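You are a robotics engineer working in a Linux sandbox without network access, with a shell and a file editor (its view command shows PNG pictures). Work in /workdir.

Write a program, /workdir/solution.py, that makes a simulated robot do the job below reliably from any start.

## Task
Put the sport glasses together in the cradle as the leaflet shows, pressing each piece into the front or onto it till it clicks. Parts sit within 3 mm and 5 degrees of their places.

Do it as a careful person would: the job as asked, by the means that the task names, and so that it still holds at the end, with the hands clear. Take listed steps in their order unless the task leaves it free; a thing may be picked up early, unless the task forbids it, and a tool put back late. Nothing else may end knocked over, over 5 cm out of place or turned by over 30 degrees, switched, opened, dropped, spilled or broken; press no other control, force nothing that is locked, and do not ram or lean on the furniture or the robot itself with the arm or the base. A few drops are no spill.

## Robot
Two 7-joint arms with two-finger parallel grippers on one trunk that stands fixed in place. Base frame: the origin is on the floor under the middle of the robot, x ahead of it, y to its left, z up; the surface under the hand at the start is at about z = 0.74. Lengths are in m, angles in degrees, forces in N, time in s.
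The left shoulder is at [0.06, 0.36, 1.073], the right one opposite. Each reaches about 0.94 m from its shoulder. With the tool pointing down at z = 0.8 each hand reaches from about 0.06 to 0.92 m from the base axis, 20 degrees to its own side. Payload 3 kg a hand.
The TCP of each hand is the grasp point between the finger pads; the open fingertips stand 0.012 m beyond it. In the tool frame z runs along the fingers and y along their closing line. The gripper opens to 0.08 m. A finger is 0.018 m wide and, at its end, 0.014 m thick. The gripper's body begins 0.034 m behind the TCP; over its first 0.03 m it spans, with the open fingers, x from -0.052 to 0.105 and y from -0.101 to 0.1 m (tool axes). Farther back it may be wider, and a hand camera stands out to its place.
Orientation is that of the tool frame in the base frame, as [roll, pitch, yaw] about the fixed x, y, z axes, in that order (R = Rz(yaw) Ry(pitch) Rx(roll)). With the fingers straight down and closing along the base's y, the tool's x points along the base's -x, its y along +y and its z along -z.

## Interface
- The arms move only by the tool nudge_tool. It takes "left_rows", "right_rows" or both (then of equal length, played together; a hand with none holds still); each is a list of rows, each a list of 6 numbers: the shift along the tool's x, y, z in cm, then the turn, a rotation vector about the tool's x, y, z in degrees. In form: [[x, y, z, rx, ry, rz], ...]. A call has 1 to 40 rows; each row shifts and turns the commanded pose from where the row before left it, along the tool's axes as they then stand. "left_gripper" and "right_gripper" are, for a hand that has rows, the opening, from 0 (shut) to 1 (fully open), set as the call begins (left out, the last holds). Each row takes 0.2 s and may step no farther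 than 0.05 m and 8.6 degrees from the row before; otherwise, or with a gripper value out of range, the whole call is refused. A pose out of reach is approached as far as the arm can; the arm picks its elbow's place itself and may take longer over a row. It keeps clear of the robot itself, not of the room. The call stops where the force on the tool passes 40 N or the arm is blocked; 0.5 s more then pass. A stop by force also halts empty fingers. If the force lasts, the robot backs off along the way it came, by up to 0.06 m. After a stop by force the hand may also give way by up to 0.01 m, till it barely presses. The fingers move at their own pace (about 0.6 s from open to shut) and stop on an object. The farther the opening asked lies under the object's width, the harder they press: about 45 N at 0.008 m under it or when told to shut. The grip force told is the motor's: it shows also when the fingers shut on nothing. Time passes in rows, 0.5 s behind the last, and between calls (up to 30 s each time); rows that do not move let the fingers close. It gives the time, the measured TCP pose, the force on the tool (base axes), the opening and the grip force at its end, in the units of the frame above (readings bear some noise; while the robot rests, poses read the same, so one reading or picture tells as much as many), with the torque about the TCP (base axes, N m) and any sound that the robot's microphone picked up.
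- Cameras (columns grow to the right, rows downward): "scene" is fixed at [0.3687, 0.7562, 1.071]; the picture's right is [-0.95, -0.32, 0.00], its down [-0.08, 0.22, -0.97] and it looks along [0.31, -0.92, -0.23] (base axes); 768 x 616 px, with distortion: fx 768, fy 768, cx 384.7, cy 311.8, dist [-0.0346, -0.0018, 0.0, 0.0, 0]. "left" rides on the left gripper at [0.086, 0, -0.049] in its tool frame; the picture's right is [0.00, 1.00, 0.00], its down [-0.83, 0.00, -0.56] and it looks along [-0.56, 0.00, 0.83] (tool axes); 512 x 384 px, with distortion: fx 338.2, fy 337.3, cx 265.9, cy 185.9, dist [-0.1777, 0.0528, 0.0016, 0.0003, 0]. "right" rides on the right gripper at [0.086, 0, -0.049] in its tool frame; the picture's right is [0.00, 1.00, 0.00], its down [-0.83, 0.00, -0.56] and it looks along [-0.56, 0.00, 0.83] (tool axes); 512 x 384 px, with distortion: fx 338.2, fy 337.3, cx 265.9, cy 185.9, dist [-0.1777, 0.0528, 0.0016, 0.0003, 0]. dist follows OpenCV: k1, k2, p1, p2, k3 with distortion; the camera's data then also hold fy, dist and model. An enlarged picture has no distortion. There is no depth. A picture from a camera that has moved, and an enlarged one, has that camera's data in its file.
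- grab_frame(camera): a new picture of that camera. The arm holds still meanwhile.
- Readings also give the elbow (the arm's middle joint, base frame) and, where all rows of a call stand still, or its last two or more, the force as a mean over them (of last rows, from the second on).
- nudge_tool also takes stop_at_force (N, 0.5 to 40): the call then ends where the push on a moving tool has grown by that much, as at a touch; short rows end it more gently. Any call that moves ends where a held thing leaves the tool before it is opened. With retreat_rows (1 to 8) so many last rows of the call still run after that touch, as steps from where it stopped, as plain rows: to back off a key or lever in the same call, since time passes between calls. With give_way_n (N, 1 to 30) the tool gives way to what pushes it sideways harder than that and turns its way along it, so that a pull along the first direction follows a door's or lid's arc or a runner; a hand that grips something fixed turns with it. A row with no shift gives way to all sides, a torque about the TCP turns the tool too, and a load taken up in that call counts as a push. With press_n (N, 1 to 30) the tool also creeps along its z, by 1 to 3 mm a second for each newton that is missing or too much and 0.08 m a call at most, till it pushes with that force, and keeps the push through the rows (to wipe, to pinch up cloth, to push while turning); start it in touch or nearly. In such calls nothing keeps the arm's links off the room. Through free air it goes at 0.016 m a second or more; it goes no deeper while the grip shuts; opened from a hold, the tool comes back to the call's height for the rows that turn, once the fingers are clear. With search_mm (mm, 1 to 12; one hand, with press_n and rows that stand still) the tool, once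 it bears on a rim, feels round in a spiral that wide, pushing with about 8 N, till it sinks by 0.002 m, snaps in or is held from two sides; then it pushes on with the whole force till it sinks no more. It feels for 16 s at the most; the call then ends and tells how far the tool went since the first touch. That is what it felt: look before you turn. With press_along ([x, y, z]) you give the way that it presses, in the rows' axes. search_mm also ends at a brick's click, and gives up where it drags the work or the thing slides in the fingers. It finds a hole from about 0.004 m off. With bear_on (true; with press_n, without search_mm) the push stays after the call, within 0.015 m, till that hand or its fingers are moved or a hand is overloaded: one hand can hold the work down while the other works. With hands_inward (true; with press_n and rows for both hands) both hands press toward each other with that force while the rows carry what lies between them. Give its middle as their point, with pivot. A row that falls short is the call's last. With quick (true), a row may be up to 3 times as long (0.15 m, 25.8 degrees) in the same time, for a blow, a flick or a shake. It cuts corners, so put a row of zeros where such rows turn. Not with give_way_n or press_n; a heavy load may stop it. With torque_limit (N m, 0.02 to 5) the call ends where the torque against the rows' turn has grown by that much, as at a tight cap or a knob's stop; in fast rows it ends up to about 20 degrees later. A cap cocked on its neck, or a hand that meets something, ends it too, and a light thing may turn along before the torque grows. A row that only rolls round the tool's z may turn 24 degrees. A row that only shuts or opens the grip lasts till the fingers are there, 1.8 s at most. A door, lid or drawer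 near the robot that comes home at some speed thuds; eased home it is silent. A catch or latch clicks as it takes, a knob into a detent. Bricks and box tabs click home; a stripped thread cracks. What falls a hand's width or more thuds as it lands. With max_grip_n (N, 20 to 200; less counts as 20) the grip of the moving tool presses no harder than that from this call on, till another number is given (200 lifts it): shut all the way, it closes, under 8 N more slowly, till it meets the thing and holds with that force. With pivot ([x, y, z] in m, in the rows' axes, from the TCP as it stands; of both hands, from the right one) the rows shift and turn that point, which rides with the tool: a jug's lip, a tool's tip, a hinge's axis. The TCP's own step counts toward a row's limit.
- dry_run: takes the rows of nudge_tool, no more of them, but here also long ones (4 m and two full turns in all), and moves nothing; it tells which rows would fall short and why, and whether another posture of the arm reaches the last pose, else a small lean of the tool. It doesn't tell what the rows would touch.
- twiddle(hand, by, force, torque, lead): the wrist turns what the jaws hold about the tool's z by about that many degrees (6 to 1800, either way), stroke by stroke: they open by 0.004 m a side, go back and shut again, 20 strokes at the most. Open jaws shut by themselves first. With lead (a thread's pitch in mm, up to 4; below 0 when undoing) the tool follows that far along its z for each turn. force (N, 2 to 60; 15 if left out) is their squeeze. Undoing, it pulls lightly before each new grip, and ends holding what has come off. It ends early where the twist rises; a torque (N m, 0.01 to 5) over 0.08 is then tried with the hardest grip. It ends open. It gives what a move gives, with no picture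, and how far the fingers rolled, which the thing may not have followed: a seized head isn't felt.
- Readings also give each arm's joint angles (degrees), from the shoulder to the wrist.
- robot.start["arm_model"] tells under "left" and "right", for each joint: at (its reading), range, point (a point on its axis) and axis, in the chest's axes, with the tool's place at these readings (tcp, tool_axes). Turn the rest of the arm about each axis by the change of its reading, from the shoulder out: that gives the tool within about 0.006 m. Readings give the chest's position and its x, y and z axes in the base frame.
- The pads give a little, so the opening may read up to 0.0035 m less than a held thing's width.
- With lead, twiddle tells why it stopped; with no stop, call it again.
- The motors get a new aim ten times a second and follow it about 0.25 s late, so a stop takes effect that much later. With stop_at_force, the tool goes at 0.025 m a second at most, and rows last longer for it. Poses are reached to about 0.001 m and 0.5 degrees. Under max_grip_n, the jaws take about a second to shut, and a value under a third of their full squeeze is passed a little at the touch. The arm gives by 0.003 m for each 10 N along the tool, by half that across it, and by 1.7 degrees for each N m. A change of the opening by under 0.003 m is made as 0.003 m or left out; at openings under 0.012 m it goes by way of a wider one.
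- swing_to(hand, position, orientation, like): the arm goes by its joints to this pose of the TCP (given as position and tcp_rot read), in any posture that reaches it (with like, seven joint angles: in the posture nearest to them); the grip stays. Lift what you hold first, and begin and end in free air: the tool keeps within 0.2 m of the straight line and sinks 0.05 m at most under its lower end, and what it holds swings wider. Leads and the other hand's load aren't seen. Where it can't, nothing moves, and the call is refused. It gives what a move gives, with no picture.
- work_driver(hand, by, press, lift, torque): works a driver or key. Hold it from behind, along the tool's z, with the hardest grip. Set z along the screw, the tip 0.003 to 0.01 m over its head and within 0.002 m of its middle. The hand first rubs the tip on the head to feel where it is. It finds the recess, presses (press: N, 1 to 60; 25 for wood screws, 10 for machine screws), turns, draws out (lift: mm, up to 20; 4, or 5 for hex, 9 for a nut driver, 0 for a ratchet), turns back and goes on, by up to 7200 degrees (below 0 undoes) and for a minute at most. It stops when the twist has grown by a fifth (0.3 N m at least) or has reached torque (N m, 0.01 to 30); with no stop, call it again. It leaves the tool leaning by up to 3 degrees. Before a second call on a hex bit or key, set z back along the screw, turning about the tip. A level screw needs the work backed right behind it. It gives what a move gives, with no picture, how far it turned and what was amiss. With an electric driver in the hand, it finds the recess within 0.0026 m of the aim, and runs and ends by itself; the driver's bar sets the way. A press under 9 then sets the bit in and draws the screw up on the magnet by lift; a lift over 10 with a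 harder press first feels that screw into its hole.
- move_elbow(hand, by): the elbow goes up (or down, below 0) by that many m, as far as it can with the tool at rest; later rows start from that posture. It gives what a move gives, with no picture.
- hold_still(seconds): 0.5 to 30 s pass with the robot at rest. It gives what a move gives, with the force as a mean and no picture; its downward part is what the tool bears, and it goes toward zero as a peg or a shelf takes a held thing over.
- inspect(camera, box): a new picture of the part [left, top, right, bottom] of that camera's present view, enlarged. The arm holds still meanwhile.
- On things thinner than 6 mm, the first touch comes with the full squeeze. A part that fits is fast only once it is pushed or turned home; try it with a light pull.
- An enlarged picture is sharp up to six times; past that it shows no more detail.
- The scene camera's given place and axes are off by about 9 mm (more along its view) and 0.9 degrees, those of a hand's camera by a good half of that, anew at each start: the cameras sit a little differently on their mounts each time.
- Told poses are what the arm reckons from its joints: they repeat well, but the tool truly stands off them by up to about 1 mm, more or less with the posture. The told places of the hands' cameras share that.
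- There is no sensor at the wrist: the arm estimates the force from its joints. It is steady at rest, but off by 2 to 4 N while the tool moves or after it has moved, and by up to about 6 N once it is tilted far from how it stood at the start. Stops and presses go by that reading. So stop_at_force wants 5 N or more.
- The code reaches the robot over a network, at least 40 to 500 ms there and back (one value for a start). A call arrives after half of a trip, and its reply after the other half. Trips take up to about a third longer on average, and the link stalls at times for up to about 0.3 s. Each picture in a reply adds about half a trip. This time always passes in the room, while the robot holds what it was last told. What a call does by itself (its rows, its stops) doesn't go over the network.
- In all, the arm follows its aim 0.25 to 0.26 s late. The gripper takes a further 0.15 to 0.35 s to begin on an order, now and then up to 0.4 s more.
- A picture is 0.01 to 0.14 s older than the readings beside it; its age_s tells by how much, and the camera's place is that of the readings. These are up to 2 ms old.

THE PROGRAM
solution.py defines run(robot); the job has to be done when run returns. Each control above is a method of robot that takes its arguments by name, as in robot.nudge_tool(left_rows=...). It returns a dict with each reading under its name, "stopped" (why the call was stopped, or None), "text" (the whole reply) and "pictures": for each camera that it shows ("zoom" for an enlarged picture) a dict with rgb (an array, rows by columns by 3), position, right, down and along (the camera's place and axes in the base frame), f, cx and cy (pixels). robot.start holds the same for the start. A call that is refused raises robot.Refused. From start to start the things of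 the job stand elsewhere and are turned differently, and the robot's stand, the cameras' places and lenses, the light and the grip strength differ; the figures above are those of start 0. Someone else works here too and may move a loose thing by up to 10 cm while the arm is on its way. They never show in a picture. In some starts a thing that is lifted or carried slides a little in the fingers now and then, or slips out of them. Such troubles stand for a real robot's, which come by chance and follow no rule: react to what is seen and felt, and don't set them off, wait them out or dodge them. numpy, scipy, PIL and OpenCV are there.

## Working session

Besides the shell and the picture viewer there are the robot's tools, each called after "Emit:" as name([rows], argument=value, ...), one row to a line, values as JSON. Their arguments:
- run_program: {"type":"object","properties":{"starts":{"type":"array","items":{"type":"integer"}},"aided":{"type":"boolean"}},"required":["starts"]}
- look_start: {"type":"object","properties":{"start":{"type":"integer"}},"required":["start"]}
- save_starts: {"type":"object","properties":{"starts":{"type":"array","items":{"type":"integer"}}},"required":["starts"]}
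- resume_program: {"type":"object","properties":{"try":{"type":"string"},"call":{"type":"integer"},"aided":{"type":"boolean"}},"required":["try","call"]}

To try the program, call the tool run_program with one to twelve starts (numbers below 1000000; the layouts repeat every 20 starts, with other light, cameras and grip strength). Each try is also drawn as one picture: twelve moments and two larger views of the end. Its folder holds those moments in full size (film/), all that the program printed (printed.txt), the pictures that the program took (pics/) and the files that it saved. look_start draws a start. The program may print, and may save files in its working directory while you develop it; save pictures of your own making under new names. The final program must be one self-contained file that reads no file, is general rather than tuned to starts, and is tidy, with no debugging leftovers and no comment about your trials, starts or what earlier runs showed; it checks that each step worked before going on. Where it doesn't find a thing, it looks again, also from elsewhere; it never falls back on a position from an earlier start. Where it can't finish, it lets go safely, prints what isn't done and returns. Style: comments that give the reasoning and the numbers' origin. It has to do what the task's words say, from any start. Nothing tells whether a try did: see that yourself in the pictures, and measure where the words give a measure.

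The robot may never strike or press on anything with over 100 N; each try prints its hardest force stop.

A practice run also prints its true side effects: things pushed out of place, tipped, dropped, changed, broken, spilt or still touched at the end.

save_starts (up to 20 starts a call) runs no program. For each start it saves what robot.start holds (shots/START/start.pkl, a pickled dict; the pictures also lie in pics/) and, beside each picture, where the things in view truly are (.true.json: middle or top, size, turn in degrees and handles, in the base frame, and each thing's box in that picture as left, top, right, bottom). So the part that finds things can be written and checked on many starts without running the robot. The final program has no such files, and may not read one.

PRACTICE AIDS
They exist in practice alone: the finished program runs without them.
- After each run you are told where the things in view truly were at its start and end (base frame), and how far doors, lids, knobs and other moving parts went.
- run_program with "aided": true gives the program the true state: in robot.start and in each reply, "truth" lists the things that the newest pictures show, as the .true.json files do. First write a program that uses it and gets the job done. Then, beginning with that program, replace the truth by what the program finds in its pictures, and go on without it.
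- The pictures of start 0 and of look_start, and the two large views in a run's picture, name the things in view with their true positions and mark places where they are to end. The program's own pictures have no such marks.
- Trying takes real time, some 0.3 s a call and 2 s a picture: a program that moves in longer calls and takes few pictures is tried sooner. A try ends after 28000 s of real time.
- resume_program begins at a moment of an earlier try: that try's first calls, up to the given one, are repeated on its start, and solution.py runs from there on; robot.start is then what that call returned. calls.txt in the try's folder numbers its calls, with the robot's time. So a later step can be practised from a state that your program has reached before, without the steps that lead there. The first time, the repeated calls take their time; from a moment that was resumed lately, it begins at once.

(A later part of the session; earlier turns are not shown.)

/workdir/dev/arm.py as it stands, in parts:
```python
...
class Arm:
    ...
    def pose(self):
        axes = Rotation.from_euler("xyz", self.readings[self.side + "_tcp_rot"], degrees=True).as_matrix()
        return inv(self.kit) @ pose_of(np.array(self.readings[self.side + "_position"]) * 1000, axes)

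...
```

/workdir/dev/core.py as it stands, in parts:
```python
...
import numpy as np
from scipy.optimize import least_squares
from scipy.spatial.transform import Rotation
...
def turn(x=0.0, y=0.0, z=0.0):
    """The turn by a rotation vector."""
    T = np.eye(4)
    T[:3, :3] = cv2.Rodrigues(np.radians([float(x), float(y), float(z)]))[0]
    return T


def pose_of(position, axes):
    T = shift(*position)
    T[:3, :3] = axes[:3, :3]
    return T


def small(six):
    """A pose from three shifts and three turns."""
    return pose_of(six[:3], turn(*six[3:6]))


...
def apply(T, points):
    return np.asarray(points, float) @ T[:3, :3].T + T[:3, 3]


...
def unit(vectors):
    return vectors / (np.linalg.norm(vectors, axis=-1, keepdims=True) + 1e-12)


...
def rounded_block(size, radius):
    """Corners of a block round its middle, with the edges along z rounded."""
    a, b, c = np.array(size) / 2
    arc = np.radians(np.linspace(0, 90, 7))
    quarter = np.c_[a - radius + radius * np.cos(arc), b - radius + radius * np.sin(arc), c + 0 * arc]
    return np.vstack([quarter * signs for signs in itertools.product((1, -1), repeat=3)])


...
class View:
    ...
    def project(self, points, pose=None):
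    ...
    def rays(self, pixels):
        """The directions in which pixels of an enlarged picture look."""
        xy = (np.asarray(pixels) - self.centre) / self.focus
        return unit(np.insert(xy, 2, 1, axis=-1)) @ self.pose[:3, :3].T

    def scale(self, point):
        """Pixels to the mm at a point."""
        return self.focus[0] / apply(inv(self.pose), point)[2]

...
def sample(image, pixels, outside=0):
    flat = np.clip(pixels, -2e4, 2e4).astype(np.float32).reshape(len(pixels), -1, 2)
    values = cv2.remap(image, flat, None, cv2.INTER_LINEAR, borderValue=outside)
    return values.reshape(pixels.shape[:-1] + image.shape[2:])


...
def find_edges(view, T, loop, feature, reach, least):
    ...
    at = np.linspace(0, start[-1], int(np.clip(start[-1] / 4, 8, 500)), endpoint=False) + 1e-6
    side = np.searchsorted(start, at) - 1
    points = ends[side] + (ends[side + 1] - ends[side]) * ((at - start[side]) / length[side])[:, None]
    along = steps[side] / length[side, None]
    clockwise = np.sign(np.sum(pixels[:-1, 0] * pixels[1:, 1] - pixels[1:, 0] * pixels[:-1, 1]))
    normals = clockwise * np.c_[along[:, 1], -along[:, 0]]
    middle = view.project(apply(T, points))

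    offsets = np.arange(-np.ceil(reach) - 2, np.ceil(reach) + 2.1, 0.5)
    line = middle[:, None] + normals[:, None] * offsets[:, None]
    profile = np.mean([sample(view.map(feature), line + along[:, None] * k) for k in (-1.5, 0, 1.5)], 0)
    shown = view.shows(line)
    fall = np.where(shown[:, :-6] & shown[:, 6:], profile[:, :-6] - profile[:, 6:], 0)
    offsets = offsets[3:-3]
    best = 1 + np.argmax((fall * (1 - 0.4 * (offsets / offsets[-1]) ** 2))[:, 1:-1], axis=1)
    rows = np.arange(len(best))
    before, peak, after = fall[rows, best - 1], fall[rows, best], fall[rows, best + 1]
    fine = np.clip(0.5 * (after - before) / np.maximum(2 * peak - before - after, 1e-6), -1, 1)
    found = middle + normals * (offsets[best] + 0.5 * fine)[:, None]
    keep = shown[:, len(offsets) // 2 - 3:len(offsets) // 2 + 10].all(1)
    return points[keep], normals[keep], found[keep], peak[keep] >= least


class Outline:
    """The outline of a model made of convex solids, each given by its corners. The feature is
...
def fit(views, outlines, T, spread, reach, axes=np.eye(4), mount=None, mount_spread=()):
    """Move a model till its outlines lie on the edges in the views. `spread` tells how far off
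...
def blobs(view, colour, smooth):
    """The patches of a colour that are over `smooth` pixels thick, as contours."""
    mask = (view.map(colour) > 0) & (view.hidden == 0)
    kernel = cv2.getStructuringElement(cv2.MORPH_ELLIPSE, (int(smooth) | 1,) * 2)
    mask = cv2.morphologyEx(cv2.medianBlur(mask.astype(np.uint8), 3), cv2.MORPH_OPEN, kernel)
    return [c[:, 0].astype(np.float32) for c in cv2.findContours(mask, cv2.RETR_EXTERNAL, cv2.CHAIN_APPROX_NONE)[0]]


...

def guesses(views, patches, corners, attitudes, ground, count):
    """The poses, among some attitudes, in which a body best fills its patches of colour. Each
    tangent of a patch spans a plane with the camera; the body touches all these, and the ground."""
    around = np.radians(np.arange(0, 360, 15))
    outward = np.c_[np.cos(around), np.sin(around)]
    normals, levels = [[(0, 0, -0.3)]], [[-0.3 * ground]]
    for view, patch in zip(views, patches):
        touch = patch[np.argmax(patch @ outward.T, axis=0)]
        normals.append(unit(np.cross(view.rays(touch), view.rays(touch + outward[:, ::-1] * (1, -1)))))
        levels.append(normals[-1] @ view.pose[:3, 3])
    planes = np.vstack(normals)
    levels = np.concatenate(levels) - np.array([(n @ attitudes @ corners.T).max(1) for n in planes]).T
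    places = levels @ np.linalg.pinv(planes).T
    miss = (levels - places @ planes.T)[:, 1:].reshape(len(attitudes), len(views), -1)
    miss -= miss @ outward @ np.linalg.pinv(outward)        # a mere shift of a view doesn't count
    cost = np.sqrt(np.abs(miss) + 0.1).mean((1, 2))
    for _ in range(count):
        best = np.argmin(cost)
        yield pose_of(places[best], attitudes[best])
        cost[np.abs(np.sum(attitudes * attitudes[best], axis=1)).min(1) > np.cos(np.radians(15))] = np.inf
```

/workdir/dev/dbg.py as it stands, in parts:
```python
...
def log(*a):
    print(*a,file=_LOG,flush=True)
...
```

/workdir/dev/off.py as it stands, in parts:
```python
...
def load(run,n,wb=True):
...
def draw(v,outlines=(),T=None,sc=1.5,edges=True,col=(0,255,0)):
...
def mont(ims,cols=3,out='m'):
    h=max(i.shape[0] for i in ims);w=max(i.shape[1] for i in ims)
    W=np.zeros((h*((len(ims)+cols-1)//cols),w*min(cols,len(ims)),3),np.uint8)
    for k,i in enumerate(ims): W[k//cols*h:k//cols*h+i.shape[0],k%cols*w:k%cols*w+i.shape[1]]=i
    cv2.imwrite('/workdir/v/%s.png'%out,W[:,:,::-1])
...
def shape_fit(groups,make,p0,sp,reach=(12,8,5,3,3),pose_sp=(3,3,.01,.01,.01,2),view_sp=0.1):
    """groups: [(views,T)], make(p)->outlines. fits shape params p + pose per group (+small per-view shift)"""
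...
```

View /workdir/v/m.png

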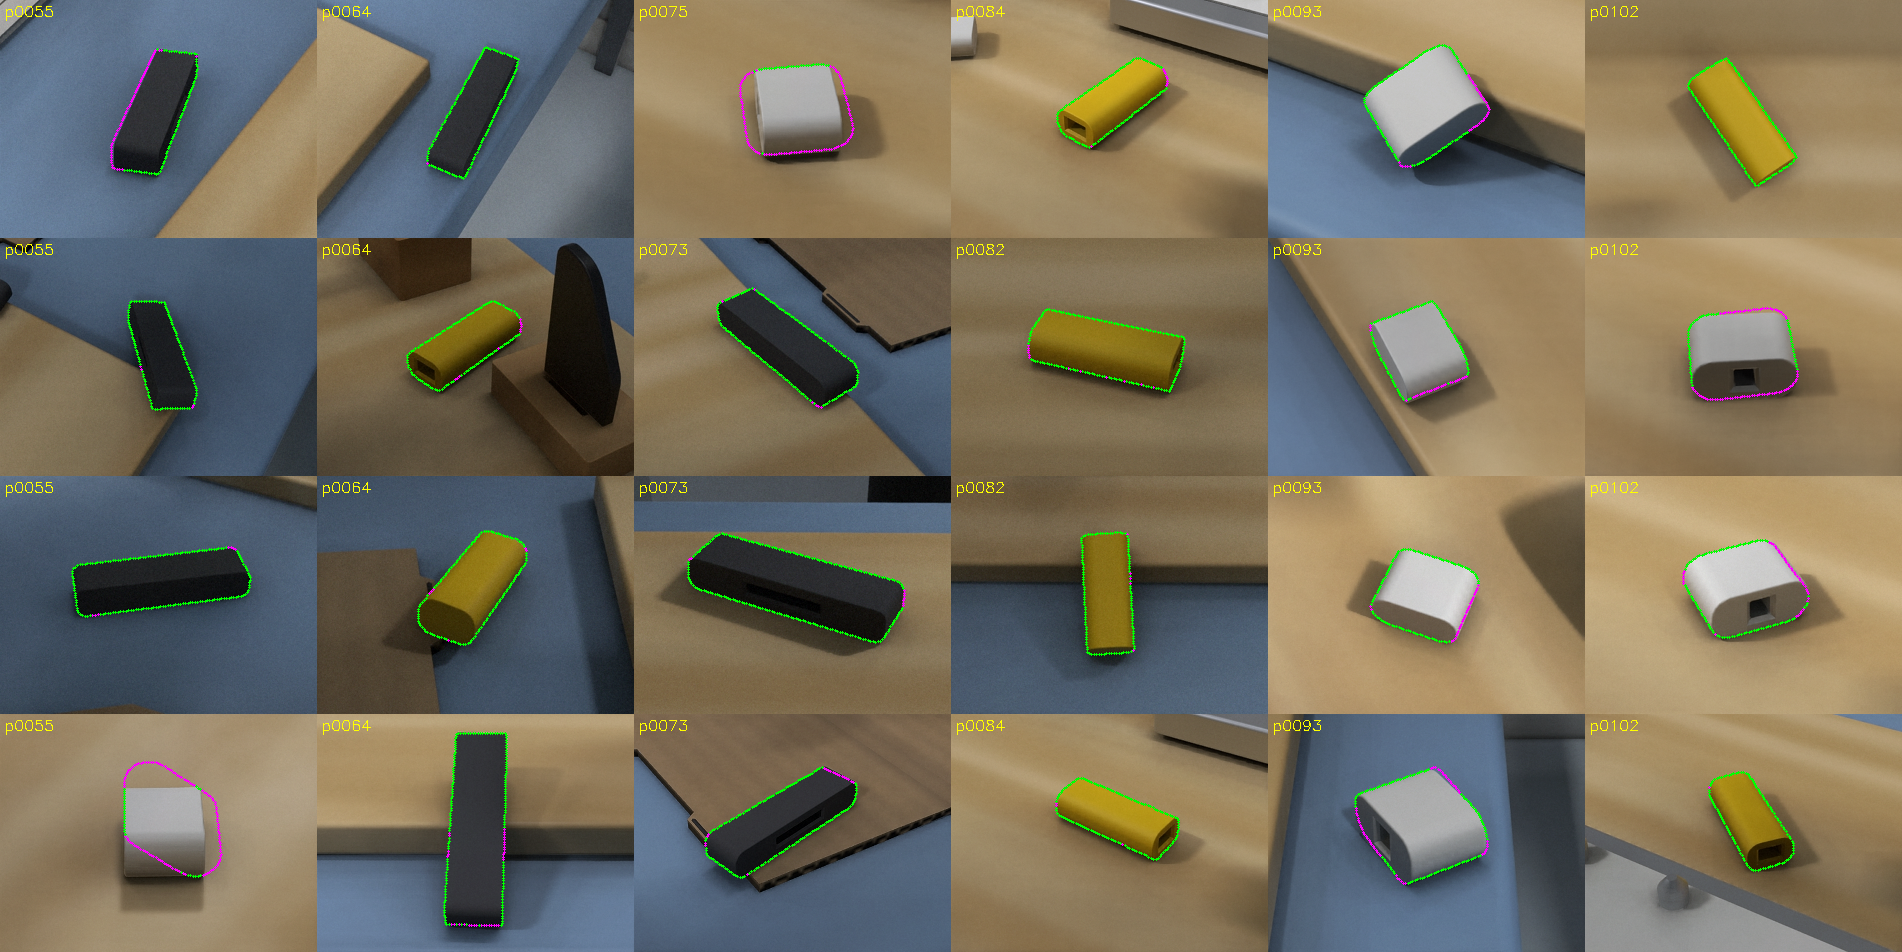

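```bash
cd /workdir/dev; cat > /tmp/b.py <<'E'
import sys,time; sys.path.insert(0,'/workdir/dev')
from off import *
K={'n':((7,15,11),3.4,is_white,whiteness,.02,turn(y=90)),'b':((44,8,11),2.5,is_black,darkness,.1,turn(x=90)),'e':((8,12,30),3.2,is_yellow,yellowness,.04,turn(y=90))}
D=pickle.load(open('/tmp/small.pkl','rb')); ims=[]
for k in 'nbe':
    size,rad,col,feat,least,F=K[k]
    def make(p):
        C=np.vstack([rounded_block((p[0],p[1],p[2]-2*p[4]),p[3]),rounded_block((p[0]-2*p[4],p[1]-2*p[4],p[2]),p[3]-p[4])])
        return [Outline([apply(F,C)],feat,least)]
    p0=[*size,rad,.2]; G=[]
    for r,ns,T in D[k]:
        if 5.2<np.degrees(np.arccos(abs(T[2,:3]).max())) and not('16' in r and k=='n'): continue
        for n in ns:
            v=load(r,n); f=max((fit([v],make(p0),pose_of(T[:3,3],turn(z=y)),(2,2,.01,.01,.01,10),2.5) for y in range(0,180,15)),key=lambda f:f[1])
            if f[1]>.6: G.append(([v],f[0]))
            print('%.2f'%f[1],end=' ')
    G=G[::2] if k!='n' else G[:14]
    p,Ts,VT=shape_fit(G,make,p0,(.5,.5,.5,.7,.2),reach=(5,3,3),view_sp=.01)
    print('\n',k,p); ims+=[draw(v,make(p),T,sc=1)[64:320,96:416] for v,T in VT[:12 if k=='n' else 6]]
mont(ims,6)
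E
time python3 /tmp/b.py
```

```text
0.46 0.69 0.73 0.76 0.67 0.78 0.43 0.60 0.65 0.63 0.50 0.71 0.74 0.56 0.55 0.71 0.19 0.64 0.53 0.65 0.73 
 n [ 7.3  15.02 10.99  3.09  0.24]
1.00 0.97 1.00 1.00 0.96 1.00 0.98 1.00 1.00 0.92 0.96 0.99 1.00 0.99 0.99 0.99 0.86 0.89 
 b [43.86  8.08 10.89  2.31  0.18]
0.93 0.96 0.97 0.79 0.76 1.00 0.56 0.85 0.97 0.98 1.00 0.73 0.98 0.90 0.94 1.00 0.90 0.92 
 e [ 8.48 11.84 29.9   3.25  0.2 ]
real	0m29.599s
user	0m36.528s
sys	0m0.116s
```

View /workdir/v/m.png

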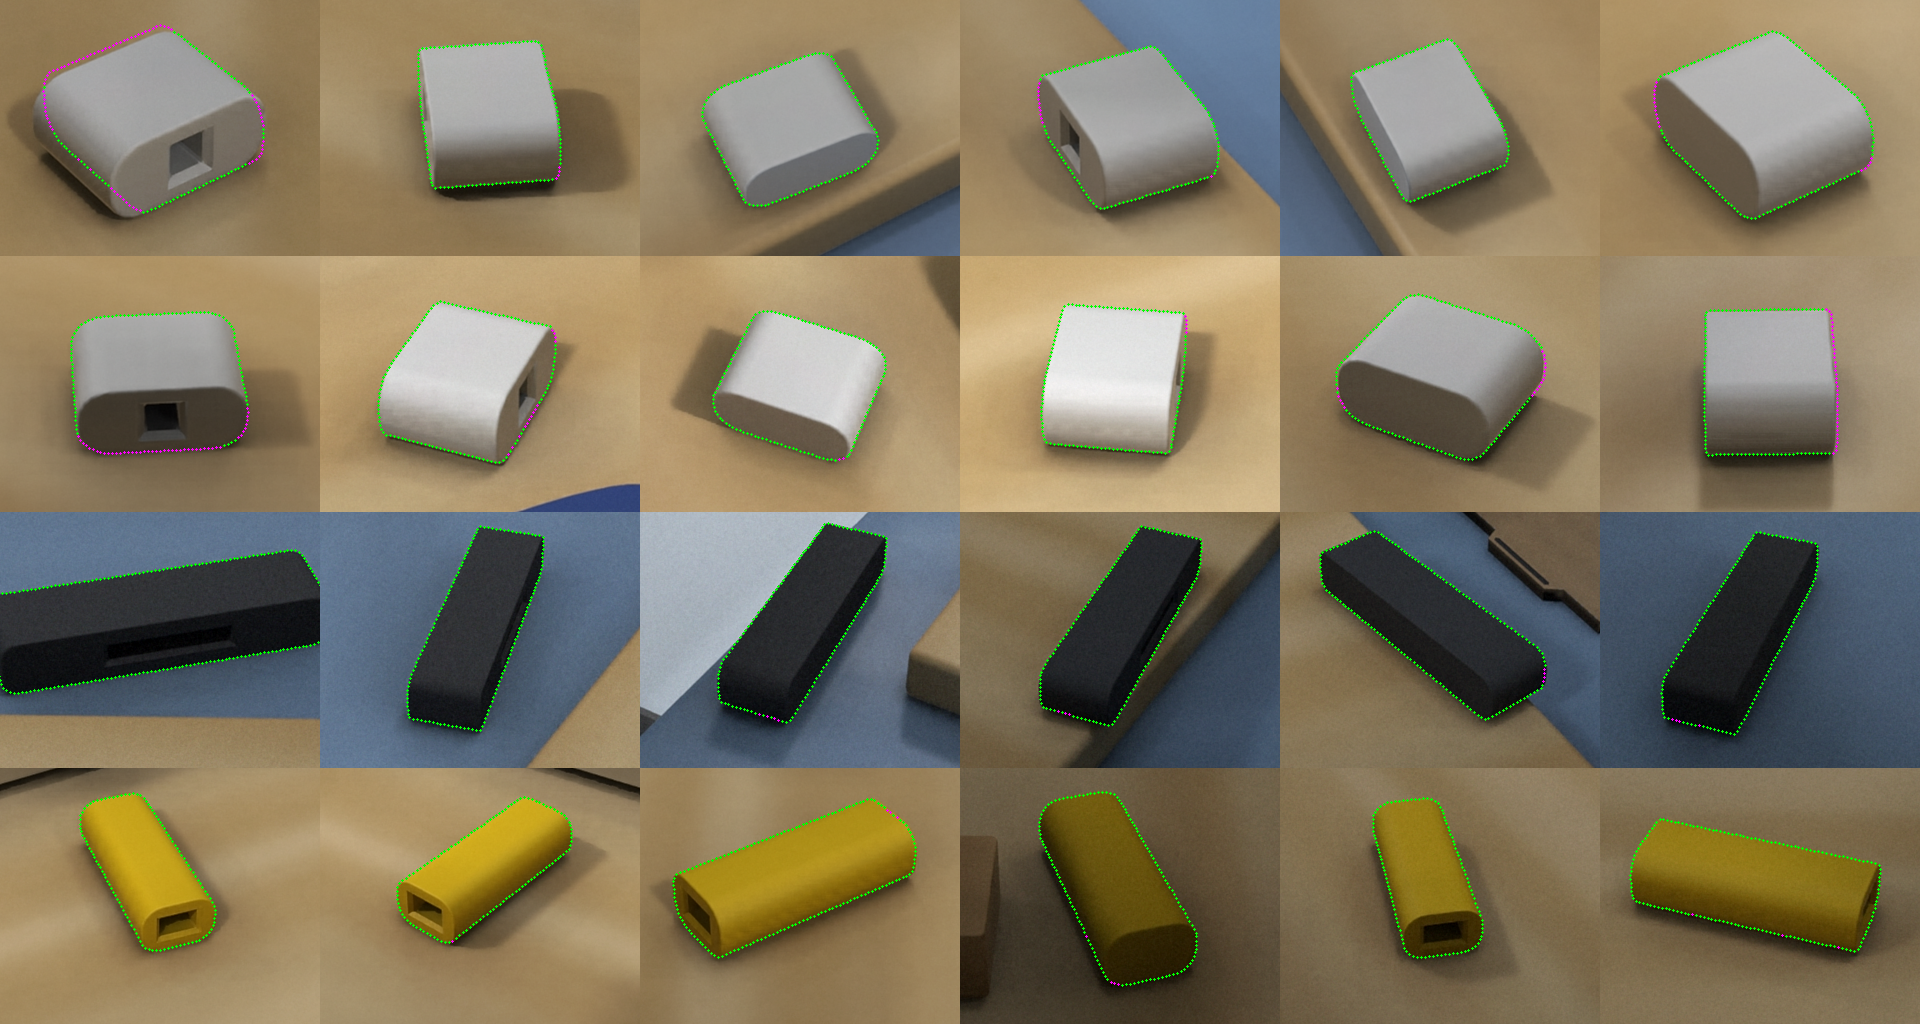

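```bash
cd /workdir/dev; python3 - <<'E'
s=open('core.py').read()
s=s.replace("offsets = np.arange(-np.ceil(reach) - 2, np.ceil(reach) + 2.1, 0.5)","offsets = np.arange(-np.ceil(reach) - 5, np.ceil(reach) + 5.1, 0.5)")
s=s.replace('''    offsets = offsets[3:-3]
''','''    # Smooth shading falls beside the spot too, and an edge doesn't.
    fall = fall[:, 6:-6] - np.minimum(fall[:, :-12], fall[:, 12:]).clip(0)
    offsets = offsets[9:-9]
''').replace("shown[:, len(offsets) // 2 - 3:len(offsets) // 2 + 10]","shown[:, len(offsets) // 2 + 3:len(offsets) // 2 + 16]")
open('core.py','w').write(s)
E
cat > /tmp/a.py <<'E'
import sys,time; sys.path.insert(0,'/workdir/dev')
from off import *
K={'n':((7.2,15,10.9),3.1,is_white,whiteness,.012,(3.2,3.2)),'b':((43.8,8,10.8),2.4,is_black,darkness,.1,(16,2.2)),'e':((8.4,11.8,29.8),3.2,is_yellow,yellowness,.04,(3.6,5.8))}
FACES=[turn(),turn(x=90),turn(x=180),turn(x=-90),turn(y=90),turn(y=-90)]
FLAT=np.array([(turn(z=y)@f)[:3,:3] for f in FACES for y in range(0,360,4)])
ANY=Rotation.random(8000,random_state=0).as_matrix()
out={};ims=[]
for s in (13,6,10,16):
    r='/workdir/runs/014_start%d'%s
    L=[l.split() for l in open(r+'/log.txt') if l.startswith('PART')]
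    for i in range(0,18,3):
        k=L[i][1]; p=np.array(L[i][2:5],float); size,rad,col,feat,least,hole=K[k]
        V=[load(r,int(l[-1])) for l in L[i:i+3]]; C=rounded_block(size,rad); O=[Outline([C],feat,least)]
        P=[max(blobs(v,col,2*v.scale(p)),key=lambda c:cv2.pointPolygonTest(c,tuple(v.project(p)),True)) for v in V]
        o='%d %s'%(s,k); t=time.time(); R=[]
        for sub in ((0,1,2),(0,1),(1,2),(2,0)):
            vs=[V[j] for j in sub]; ps=[P[j] for j in sub]
            F=[fit(vs,O,T,(2,2,2,.01,.01,10),2) for T in guesses(vs,ps,C,FLAT,0,8)]+[fit(vs,O,T,(2,2,2,10,10,10),2) for T in guesses(vs,ps,C,ANY,0,12)]
            j=np.argmax([f[1]+.05*(i<8) for i,f in enumerate(F)]); T,sh,_=F[j]; R.append(T)
            ang=np.degrees(np.arccos(min(1,np.abs((T[:3,:3]*R[0][:3,:3]).sum(0)).min())))
            o+=' | %d %.2f %.1f'%(j,sh,ang)
        T=R[0]; H=''
        for v in V:
            Tv=fit([v],O,T,(1,1,1,.01,.01,.01),2)[0]
            c=unit(v.pose[:3,3]-Tv[:3,3])@Tv[:3,2]; z=np.sign(c)*size[2]/2; g=np.array([(a,b,0) for a in np.linspace(-.4,.4,7) for b in np.linspace(-.4,.4,7)])
            ins=g*(*hole,0)+(0,0,z); ax=np.argmax(size[:2]); e=np.eye(3)[ax]*(size[ax]+hole[ax]+1)/4
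            m=lambda P:sample(v.rgb,v.project(apply(Tv,P))).mean(-1)
            H+=' %.2f:%.2f'%(c,np.percentile(m(ins),30)/min(np.median(m(g+sg*e+(0,0,z))) for sg in(1,-1)))
        print(o,'| tilt %.1f'%np.degrees(np.arccos(abs(T[2,:3]).max())),H,'%.0fs'%(time.time()-t))
        if k=='n':
            for v,c in zip(V,P):
                im=np.clip(v.rgb,0,255).astype(np.uint8); cv2.polylines(im,[c.astype(np.int32)],True,(255,0,0)); ims.append(cv2.resize(im[::-1,::-1][40:344,90:420],None,fx=.6,fy=.6))
mont(ims,9)
E
python3 /tmp/a.py
```

```text
13 b | 3 0.99 0.0 | 2 1.00 0.1 | 0 1.00 0.1 | 2 0.99 0.1 | tilt 0.0  -0.76:0.18 -0.58:0.29 -0.19:1.53 4s
13 b | 0 0.97 0.0 | 0 0.96 0.0 | 3 0.99 0.2 | 0 0.96 0.0 | tilt 0.0  -0.53:0.31 0.29:0.95 -0.21:1.03 3s
13 n | 4 0.82 0.0 | 4 0.79 0.5 | 1 0.77 0.1 | 1 0.84 0.1 | tilt 0.0  -0.72:0.59 -0.64:0.65 -0.10:0.83 4s
13 e | 2 0.90 0.0 | 0 0.89 0.1 | 0 0.96 0.0 | 3 0.93 0.1 | tilt 0.0  -0.75:0.56 -0.14:1.06 -0.62:0.38 3s
13 n | 13 0.96 0.0 | 12 1.00 0.4 | 16 0.92 0.6 | 12 0.92 0.6 | tilt 39.1  0.25:0.94 0.87:0.24 -0.40:0.99 4s
13 e | 0 0.96 0.0 | 2 0.94 0.0 | 0 0.95 0.0 | 4 0.99 0.0 | tilt 0.0  0.35:0.98 -0.44:0.42 -0.20:0.96 4s
6 b | 17 0.85 0.0 | 8 0.79 3.1 | 8 0.81 3.1 | 19 0.94 0.1 | tilt 19.4  -0.37:0.89 -0.00:1.08 0.27:0.72 3s
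6 e | 2 0.76 0.0 | 0 0.52 0.1 | 2 0.87 0.0 | 0 0.61 0.1 | tilt 0.0  0.16:1.06 0.75:0.94 -0.59:0.40 3s
6 b | 4 0.95 0.0 | 4 0.90 0.4 | 0 0.92 0.0 | 2 0.98 0.5 | tilt 0.0  -0.27:0.48 -0.78:0.15 0.50:1.01 3s
6 e | 10 0.92 0.0 | 3 0.92 4.5 | 13 0.95 0.4 | 9 0.93 7.1 | tilt 4.5  0.77:0.24 0.52:0.34 0.25:0.72 3s
6 n | 1 0.97 0.0 | 3 0.96 1.0 | 0 0.95 0.0 | 0 1.00 0.3 | tilt 0.0  -0.50:1.00 0.33:0.50 -0.23:1.00 3s
6 n | 12 0.78 0.0 | 1 0.73 1.2 | 0 0.70 1.2 | 0 0.68 1.2 | tilt 1.2  -0.34:0.61 0.44:1.00 -0.78:0.24 4s
10 b | 2 0.96 0.0 | 0 0.93 0.0 | 3 0.97 0.1 | 3 0.97 0.0 | tilt 0.0  -0.53:0.16 0.26:1.14 0.79:1.01 4s
10 e | 8 0.79 0.0 | 9 0.88 1.8 | 8 0.78 1.4 | 8 0.76 0.3 | tilt 5.6  -0.67:1.02 0.10:0.96 -0.77:0.97 3s
10 b | 0 0.96 0.0 | 2 0.99 0.3 | 2 0.79 90.0 | 2 0.98 0.0 | tilt 0.0  -0.33:1.06 0.66:0.21 0.73:0.22 3s
10 e | 9 0.82 0.0 | 8 0.82 1.5 | 8 0.87 0.8 | 9 0.76 10.5 | tilt 22.2  -0.84:0.32 -0.34:0.61 0.22:1.00 3s
10 n | 0 0.88 0.0 | 0 0.82 0.1 | 10 0.45 33.6 | 0 0.85 0.1 | tilt 0.0  0.30:0.63 0.78:0.24 -0.52:1.01 3s
10 n | 2 0.91 0.0 | 2 0.88 0.0 | 3 0.88 0.3 | 0 0.97 0.1 | tilt 0.0  0.11:0.65 -0.62:1.01 0.73:0.25 3s
16 n | 3 0.77 0.0 | 4 0.80 0.4 | 2 0.75 0.2 | 2 0.76 0.2 | tilt 0.0  -0.69:0.99 -0.67:1.01 -0.02:1.48 4s
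16 b | 8 0.90 0.0 | 9 0.92 0.5 | 8 0.87 0.1 | 9 0.92 0.2 | tilt 21.9  -0.72:1.02 -0.68:1.03 -0.06:0.88 4s
16 b | 3 0.94 0.0 | 0 0.94 0.1 | 0 0.91 0.1 | 0 0.94 0.2 | tilt 0.0  -0.77:0.10 -0.22:0.98 -0.56:0.12 3s
16 e | 0 0.92 0.0 | 2 0.93 0.0 | 0 0.89 0.0 | 0 0.96 0.1 | tilt 0.0  -0.31:1.06 -0.79:1.00 0.47:0.47 3s
16 n | 3 0.88 0.0 | 3 0.95 0.5 | 0 0.94 0.1 | 3 0.93 0.0 | tilt 0.0  -0.40:1.02 -0.79:1.06 0.39:0.59 4s
16 e | 2 0.93 0.0 | 11 0.99 2.0 | 2 0.88 0.1 | 0 0.99 0.1 | tilt 0.0  -0.13:0.90 0.61:1.01 -0.75:0.37 3s
```

View /workdir/v/m.png

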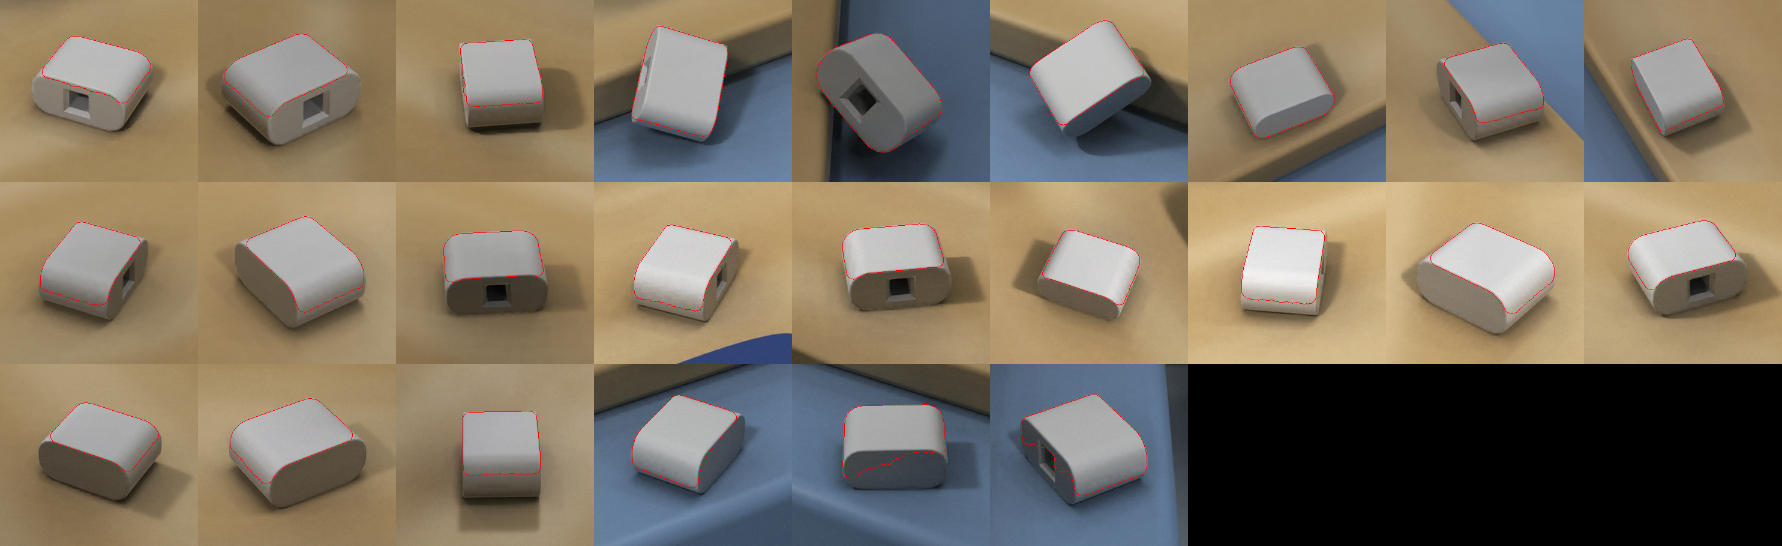

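```bash
cd /workdir/dev; python3 - <<'E'
s=open('core.py').read()
a=s.index('def guesses(')
s=s[:a]+'''def guesses(views, patches, corners, attitudes, count):
    """The poses, among some attitudes, in which a body best fills its patches of colour. Each
    tangent of a patch spans a plane with the camera, and the body touches all these planes."""
    around = np.radians(np.arange(0, 360, 15))
    outward = np.c_[np.cos(around), np.sin(around)]
    planes, levels, cost = [], [], 0
    for view, patch in zip(views, patches):
        touch = patch[np.argmax(patch @ outward.T, axis=0)]
        normals = unit(np.cross(view.rays(touch), view.rays(touch + outward[:, ::-1] * (1, -1))))
        trust = np.where(normals[:, 2:] > -0.2, 1, 0.2)     # shadow and tint blur the lower side
        planes.append(normals * trust)
        level = planes[-1] @ view.pose[:3, 3] - np.array([(n @ attitudes @ corners.T).max(1) for n in planes[-1]]).T
        levels.append(level)
        miss = level - level @ (outward * trust) @ np.linalg.pinv(outward * trust)
        cost = cost + np.sqrt(np.abs(miss) + 0.1).mean(1)
    places = np.hstack(levels) @ np.linalg.pinv(np.vstack(planes)).T
    for _ in range(count):
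        best = np.argmin(cost)
        yield pose_of(places[best], attitudes[best])
        cost[np.abs(np.sum(attitudes * attitudes[best], axis=1)).min(1) > np.cos(np.radians(15))] = np.inf
'''
open('core.py','w').write(s)
s=open('/tmp/a.py').read()
s=s.replace("FLAT,0,8","FLAT,8").replace("ANY,0,12","ANY,12").replace("10),2) for","10),3) for").replace("print(o,'| tilt %.1f'%np.degrees(np.arccos(abs(T[2,:3]).max())),H,'%.0fs'%(time.time()-t))","print(o,'| tilt %.1f'%np.degrees(np.arccos(abs(T[2,:3]).max())),'z %.1f'%apply(T,C)[:,2].min())")
s=s.replace("mont(ims,9)","mont([draw(load('/workdir/runs/014_start%d'%s,n),sc=.95) for n in(46,45) for s in (13,6,10,16)],4)")
open('/tmp/a.py','w').write(s)
E
python3 /tmp/a.py
```

```text
13 b | 1 0.99 0.0 | 0 0.97 0.0 | 5 0.99 0.0 | 15 0.20 62.2 | tilt 0.0 z -10.1
13 b | 0 0.97 0.0 | 5 0.96 0.0 | 15 0.16 49.3 | 4 0.96 0.0 | tilt 0.0 z -10.2
13 n | 9 0.87 0.0 | 6 0.80 1.7 | 17 0.90 1.2 | 8 0.98 0.9 | tilt 1.7 z -1.3
13 e | 2 0.91 0.0 | 0 0.89 0.0 | 5 0.96 0.0 | 0 0.87 0.0 | tilt 0.0 z -1.1
13 n | 18 0.96 0.0 | 15 0.42 85.0 | 9 0.93 0.6 | 11 0.90 0.9 | tilt 38.9 z -9.0
13 e | 2 0.96 0.0 | 1 0.94 0.0 | 2 0.95 0.0 | 0 0.99 0.0 | tilt 0.0 z -0.5
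6 b | 1 0.27 0.0 | 15 0.78 21.9 | 3 0.18 90.0 | 1 0.42 0.6 | tilt 0.0 z -3.0
6 e | 2 0.77 0.0 | 0 0.52 0.1 | 3 0.12 23.9 | 6 0.62 0.1 | tilt 0.0 z -1.6
6 b | 0 0.95 0.0 | 1 0.88 0.0 | 6 0.91 0.0 | 8 1.00 0.8 | tilt 0.0 z -1.7
6 e | 14 0.92 0.0 | 0 0.88 4.4 | 17 0.96 0.2 | 0 0.83 4.4 | tilt 4.4 z -1.5
6 n | 4 0.93 0.0 | 10 0.97 1.7 | 0 0.93 0.1 | 1 1.00 0.0 | tilt 0.0 z -1.1
6 n | 6 0.71 0.0 | 6 0.79 0.8 | 4 0.70 0.1 | 4 0.37 90.0 | tilt 0.0 z -1.2
10 b | 0 0.97 0.0 | 3 0.94 0.0 | 7 0.96 0.1 | 0 0.97 0.1 | tilt 0.0 z -10.6
10 e | 4 0.57 0.0 | 17 0.81 2.5 | 1 0.60 0.3 | 5 0.47 1.5 | tilt 0.0 z -8.5
10 b | 5 0.97 0.0 | 15 0.98 3.3 | 5 0.89 0.1 | 2 0.03 54.8 | tilt 0.0 z -1.6
10 e | 8 0.83 0.0 | 18 0.70 20.0 | 12 0.83 4.7 | 17 0.68 24.2 | tilt 22.4 z -10.1
10 n | 7 0.89 0.0 | 7 0.73 0.5 | 5 0.88 0.0 | 4 0.87 0.0 | tilt 0.0 z -1.1
10 n | 4 0.90 0.0 | 7 0.88 0.0 | 9 0.91 1.4 | 2 0.97 0.1 | tilt 0.0 z -0.5
16 n | 5 0.77 0.0 | 6 0.79 0.5 | 10 0.82 1.8 | 8 0.90 1.4 | tilt 0.0 z -1.3
16 b | 9 0.91 0.0 | 19 0.72 74.6 | 9 0.45 4.0 | 14 0.92 0.3 | tilt 21.9 z -9.5
16 b | 3 0.93 0.0 | 1 0.94 0.0 | 4 0.90 0.0 | 1 0.95 0.1 | tilt 0.0 z -7.6
16 e | 0 0.92 0.0 | 7 0.97 0.1 | 11 0.95 3.6 | 0 0.95 0.1 | tilt 0.0 z -1.0
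16 n | 2 0.89 0.0 | 3 0.91 0.4 | 0 0.94 0.1 | 6 0.89 0.0 | tilt 0.0 z -9.3
16 e | 1 0.93 0.0 | 6 0.95 0.0 | 2 0.90 0.0 | 3 0.98 0.1 | tilt 0.0 z -0.9
```

View /workdir/v/m.png

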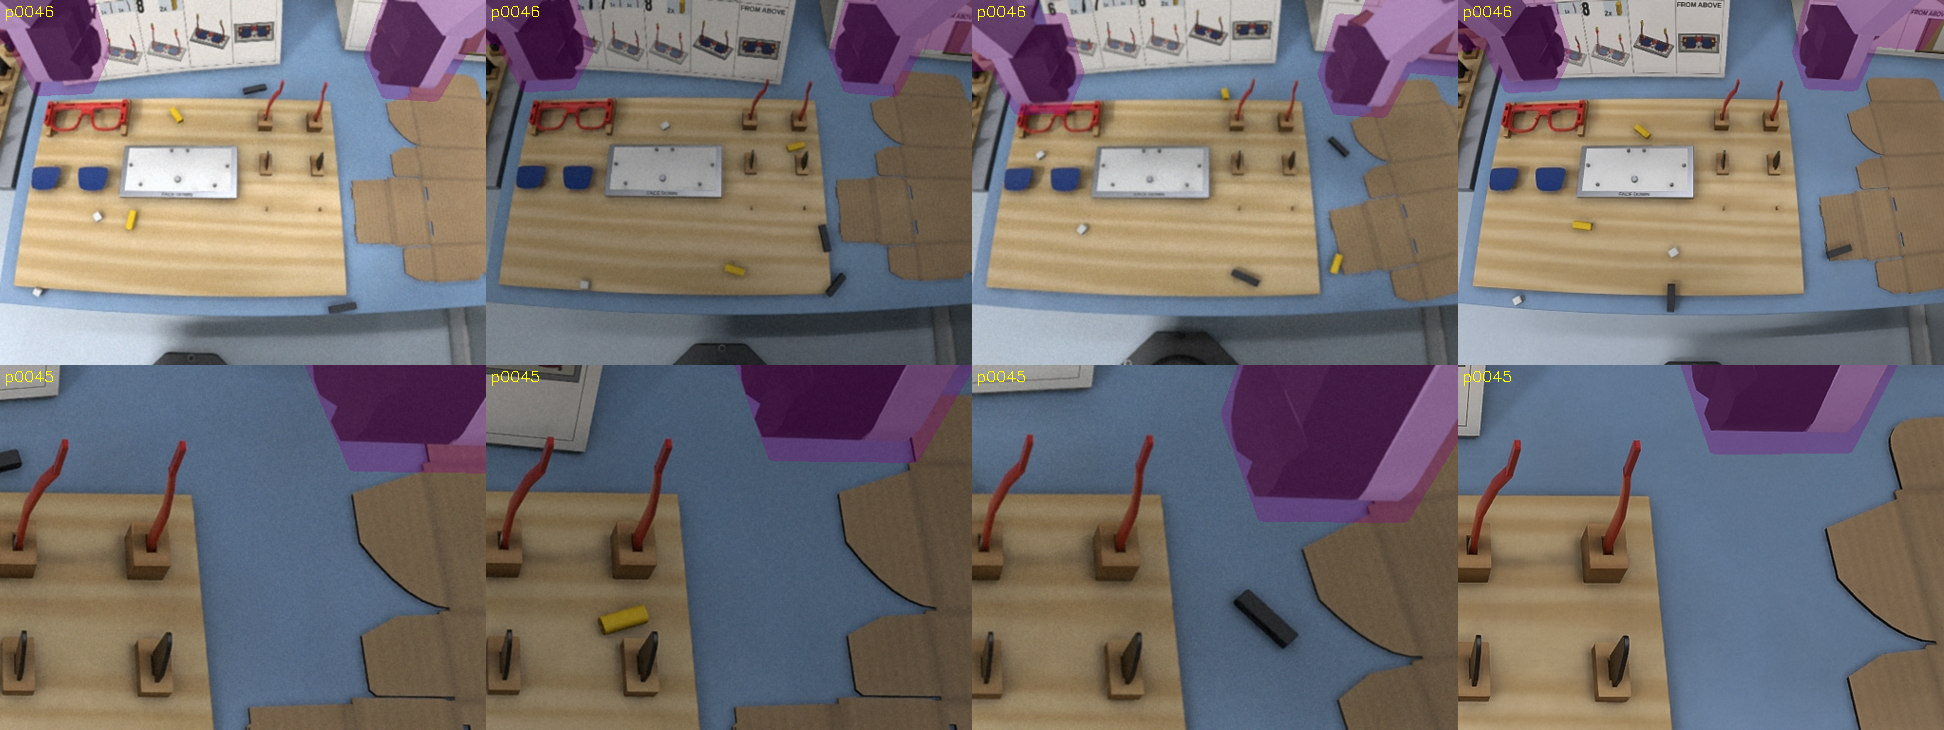

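```bash
cd /workdir/dev; python3 - <<'E'
s=open('core.py').read()
a=s.index('    planes, levels, cost = [], [], 0'); b=s.index('    for _ in range(count):')
s=s[:a]+'''    planes, levels, shifts = [], [], []
    for view, patch in zip(views, patches):
        touch = patch[np.argmax(patch @ outward.T, axis=0)]
        normals = unit(np.cross(view.rays(touch), view.rays(touch + outward[:, ::-1] * (1, -1))))
        trust = np.where(normals[:, 2:] > -0.2, 1, 0.2)     # shadow and tint blur the lower side
        planes += list(normals * trust)
        levels += list(normals * trust @ view.pose[:3, 3])
        shifts.append(outward * trust)
    levels = levels - np.array([(plane @ attitudes @ corners.T).max(1) for plane in planes]).T
    places = levels @ np.linalg.pinv(planes).T
    free = np.c_[planes, block_diag(*shifts)]       # a mere shift of a view doesn't count
    cost = np.sqrt(np.abs(levels - levels @ free @ np.linalg.pinv(free, 0.1)) + 0.1).mean(1)
'''+s[b:]
s=s.replace("levels - levels @ free @ np.linalg.pinv(free, 0.1)","miss - miss @ free @ np.linalg.pinv(free)").replace("    free = np.c_[planes, block_diag(*shifts)]  ","    miss, free = levels - places @ np.transpose(planes), block_diag(*shifts)")
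s=s.replace("from scipy.optimize import least_squares","from scipy.linalg import block_diag")
open('core.py','w').write(s)
E
sed -i '1a from scipy.optimize import least_squares' off.py
python3 /tmp/a.py; python3 - <<'E'
import sys; sys.path.insert(0,'/workdir/dev')
from off import *
for f in sorted(glob.glob('/workdir/runs/009_start19/p*.pkl'))[-1:]+['/workdir/runs/014_start13/p0046.pkl']:
    for t in pickle.load(open(f,'rb'))['truth']:
        if 'pad' not in t['name'] and 'ear' not in t['name']: print(t['name'],t.get('foot_top_z'),t.get('size'))
E
```

```text
13 b | 3 0.99 0.0 | 0 0.98 0.0 | 0 1.00 0.0 | 0 0.99 0.1 | tilt 0.0 z -10.1
13 b | 0 0.97 0.0 | 3 0.96 0.0 | 0 0.98 0.0 | 3 0.98 0.0 | tilt 0.0 z -10.2
13 n | 16 0.87 0.0 | 1 0.80 1.7 | 15 0.93 2.7 | 11 0.98 1.1 | tilt 1.7 z -1.3
13 e | 2 0.91 0.0 | 0 0.89 0.1 | 0 0.96 0.0 | 0 0.87 0.0 | tilt 0.0 z -1.1
13 n | 12 0.96 0.0 | 13 0.99 0.5 | 8 0.94 0.5 | 12 0.92 1.1 | tilt 38.9 z -9.0
13 e | 4 0.96 0.0 | 3 0.94 0.0 | 0 0.95 0.0 | 3 0.99 0.0 | tilt 0.0 z -0.6
6 b | 17 0.85 0.0 | 9 0.78 3.3 | 8 0.80 3.3 | 8 0.94 0.4 | tilt 19.2 z -9.7
6 e | 0 0.77 0.0 | 0 0.52 0.1 | 4 0.87 0.0 | 0 0.62 0.1 | tilt 0.0 z -1.6
6 b | 2 0.95 0.0 | 3 0.91 0.0 | 2 0.91 0.0 | 9 1.00 0.4 | tilt 0.0 z -1.8
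6 e | 8 0.92 0.0 | 4 0.95 3.9 | 8 0.95 0.4 | 4 0.88 3.9 | tilt 3.9 z -1.4
6 n | 4 0.93 0.0 | 9 0.97 1.7 | 7 0.93 0.0 | 2 1.00 0.0 | tilt 0.0 z -1.1
6 n | 6 0.76 0.0 | 6 0.83 0.5 | 4 0.80 0.1 | 0 0.68 0.3 | tilt 0.0 z -1.2
10 b | 4 0.96 0.0 | 2 0.95 0.0 | 4 0.96 0.0 | 0 0.97 0.1 | tilt 0.0 z -10.6
10 e | 8 0.78 0.0 | 15 0.88 0.7 | 8 0.81 1.3 | 8 0.77 0.3 | tilt 6.3 z -9.2
10 b | 2 0.97 0.0 | 2 0.97 0.1 | 18 0.96 3.0 | 2 0.98 0.0 | tilt 0.0 z -1.5
10 e | 16 0.82 0.0 | 8 0.81 0.5 | 9 0.87 2.5 | 9 0.76 11.1 | tilt 22.3 z -10.4
10 n | 1 0.88 0.0 | 0 0.84 0.0 | 0 0.86 0.0 | 1 0.87 0.1 | tilt 0.0 z -1.1
10 n | 0 0.90 0.0 | 2 0.89 0.2 | 3 0.85 0.3 | 4 0.97 0.2 | tilt 0.0 z -0.5
16 n | 3 0.77 0.0 | 4 0.79 0.5 | 8 0.85 2.3 | 9 0.90 1.4 | tilt 0.0 z -1.3
16 b | 9 0.90 0.0 | 8 0.92 0.6 | 9 0.88 0.1 | 11 0.92 0.3 | tilt 21.9 z -9.6
16 b | 2 0.94 0.0 | 2 0.94 0.0 | 2 0.90 0.0 | 3 0.95 0.1 | tilt 0.0 z -7.6
16 e | 0 0.92 0.0 | 0 0.93 0.0 | 0 0.90 0.0 | 0 0.96 0.1 | tilt 0.0 z -1.0
16 n | 2 0.87 0.0 | 1 0.91 0.3 | 4 0.93 0.0 | 19 0.94 1.4 | tilt 0.0 z -9.3
16 e | 0 0.93 0.0 | 3 0.95 0.0 | 2 0.90 0.0 | 4 0.99 0.1 | tilt 0.0 z -0.9
frame front [0.763, 0.776] [0.15, 0.055, 0.013]
left mirror lens [0.765, 0.767] [0.052, 0.041, 0.002]
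side shield [0.751, 0.792] [0.003, 0.021, 0.041]
left sport temple [0.751, 0.881] [0.012, 0.015, 0.13]
right mirror lens [0.765, 0.767] [0.052, 0.041, 0.002]
side shield [0.751, 0.792] [0.003, 0.021, 0.041]
right sport temple [0.751, 0.881] [0.012, 0.015, 0.13]
glazing cradle [0.749, 0.769] [0.19, 0.09, 0.02]
glasses job board [0.74, 0.769] [0.53, 0.34, 0.029]
sport glasses leaflet [0.74, 1.005] [0.42, 0.193, 0.265]
frame front [0.761, 0.774] [0.15, 0.055, 0.013]
left mirror lens [0.763, 0.765] [0.052, 0.041, 0.002]
side shield [0.751, 0.792] [0.003, 0.021, 0.041]
left sport temple [0.751, 0.881] [0.012, 0.015, 0.13]
right mirror lens [0.763, 0.765] [0.052, 0.041, 0.002]
side shield [0.751, 0.792] [0.003, 0.021, 0.041]
right sport temple [0.751, 0.881] [0.012, 0.015, 0.13]
```

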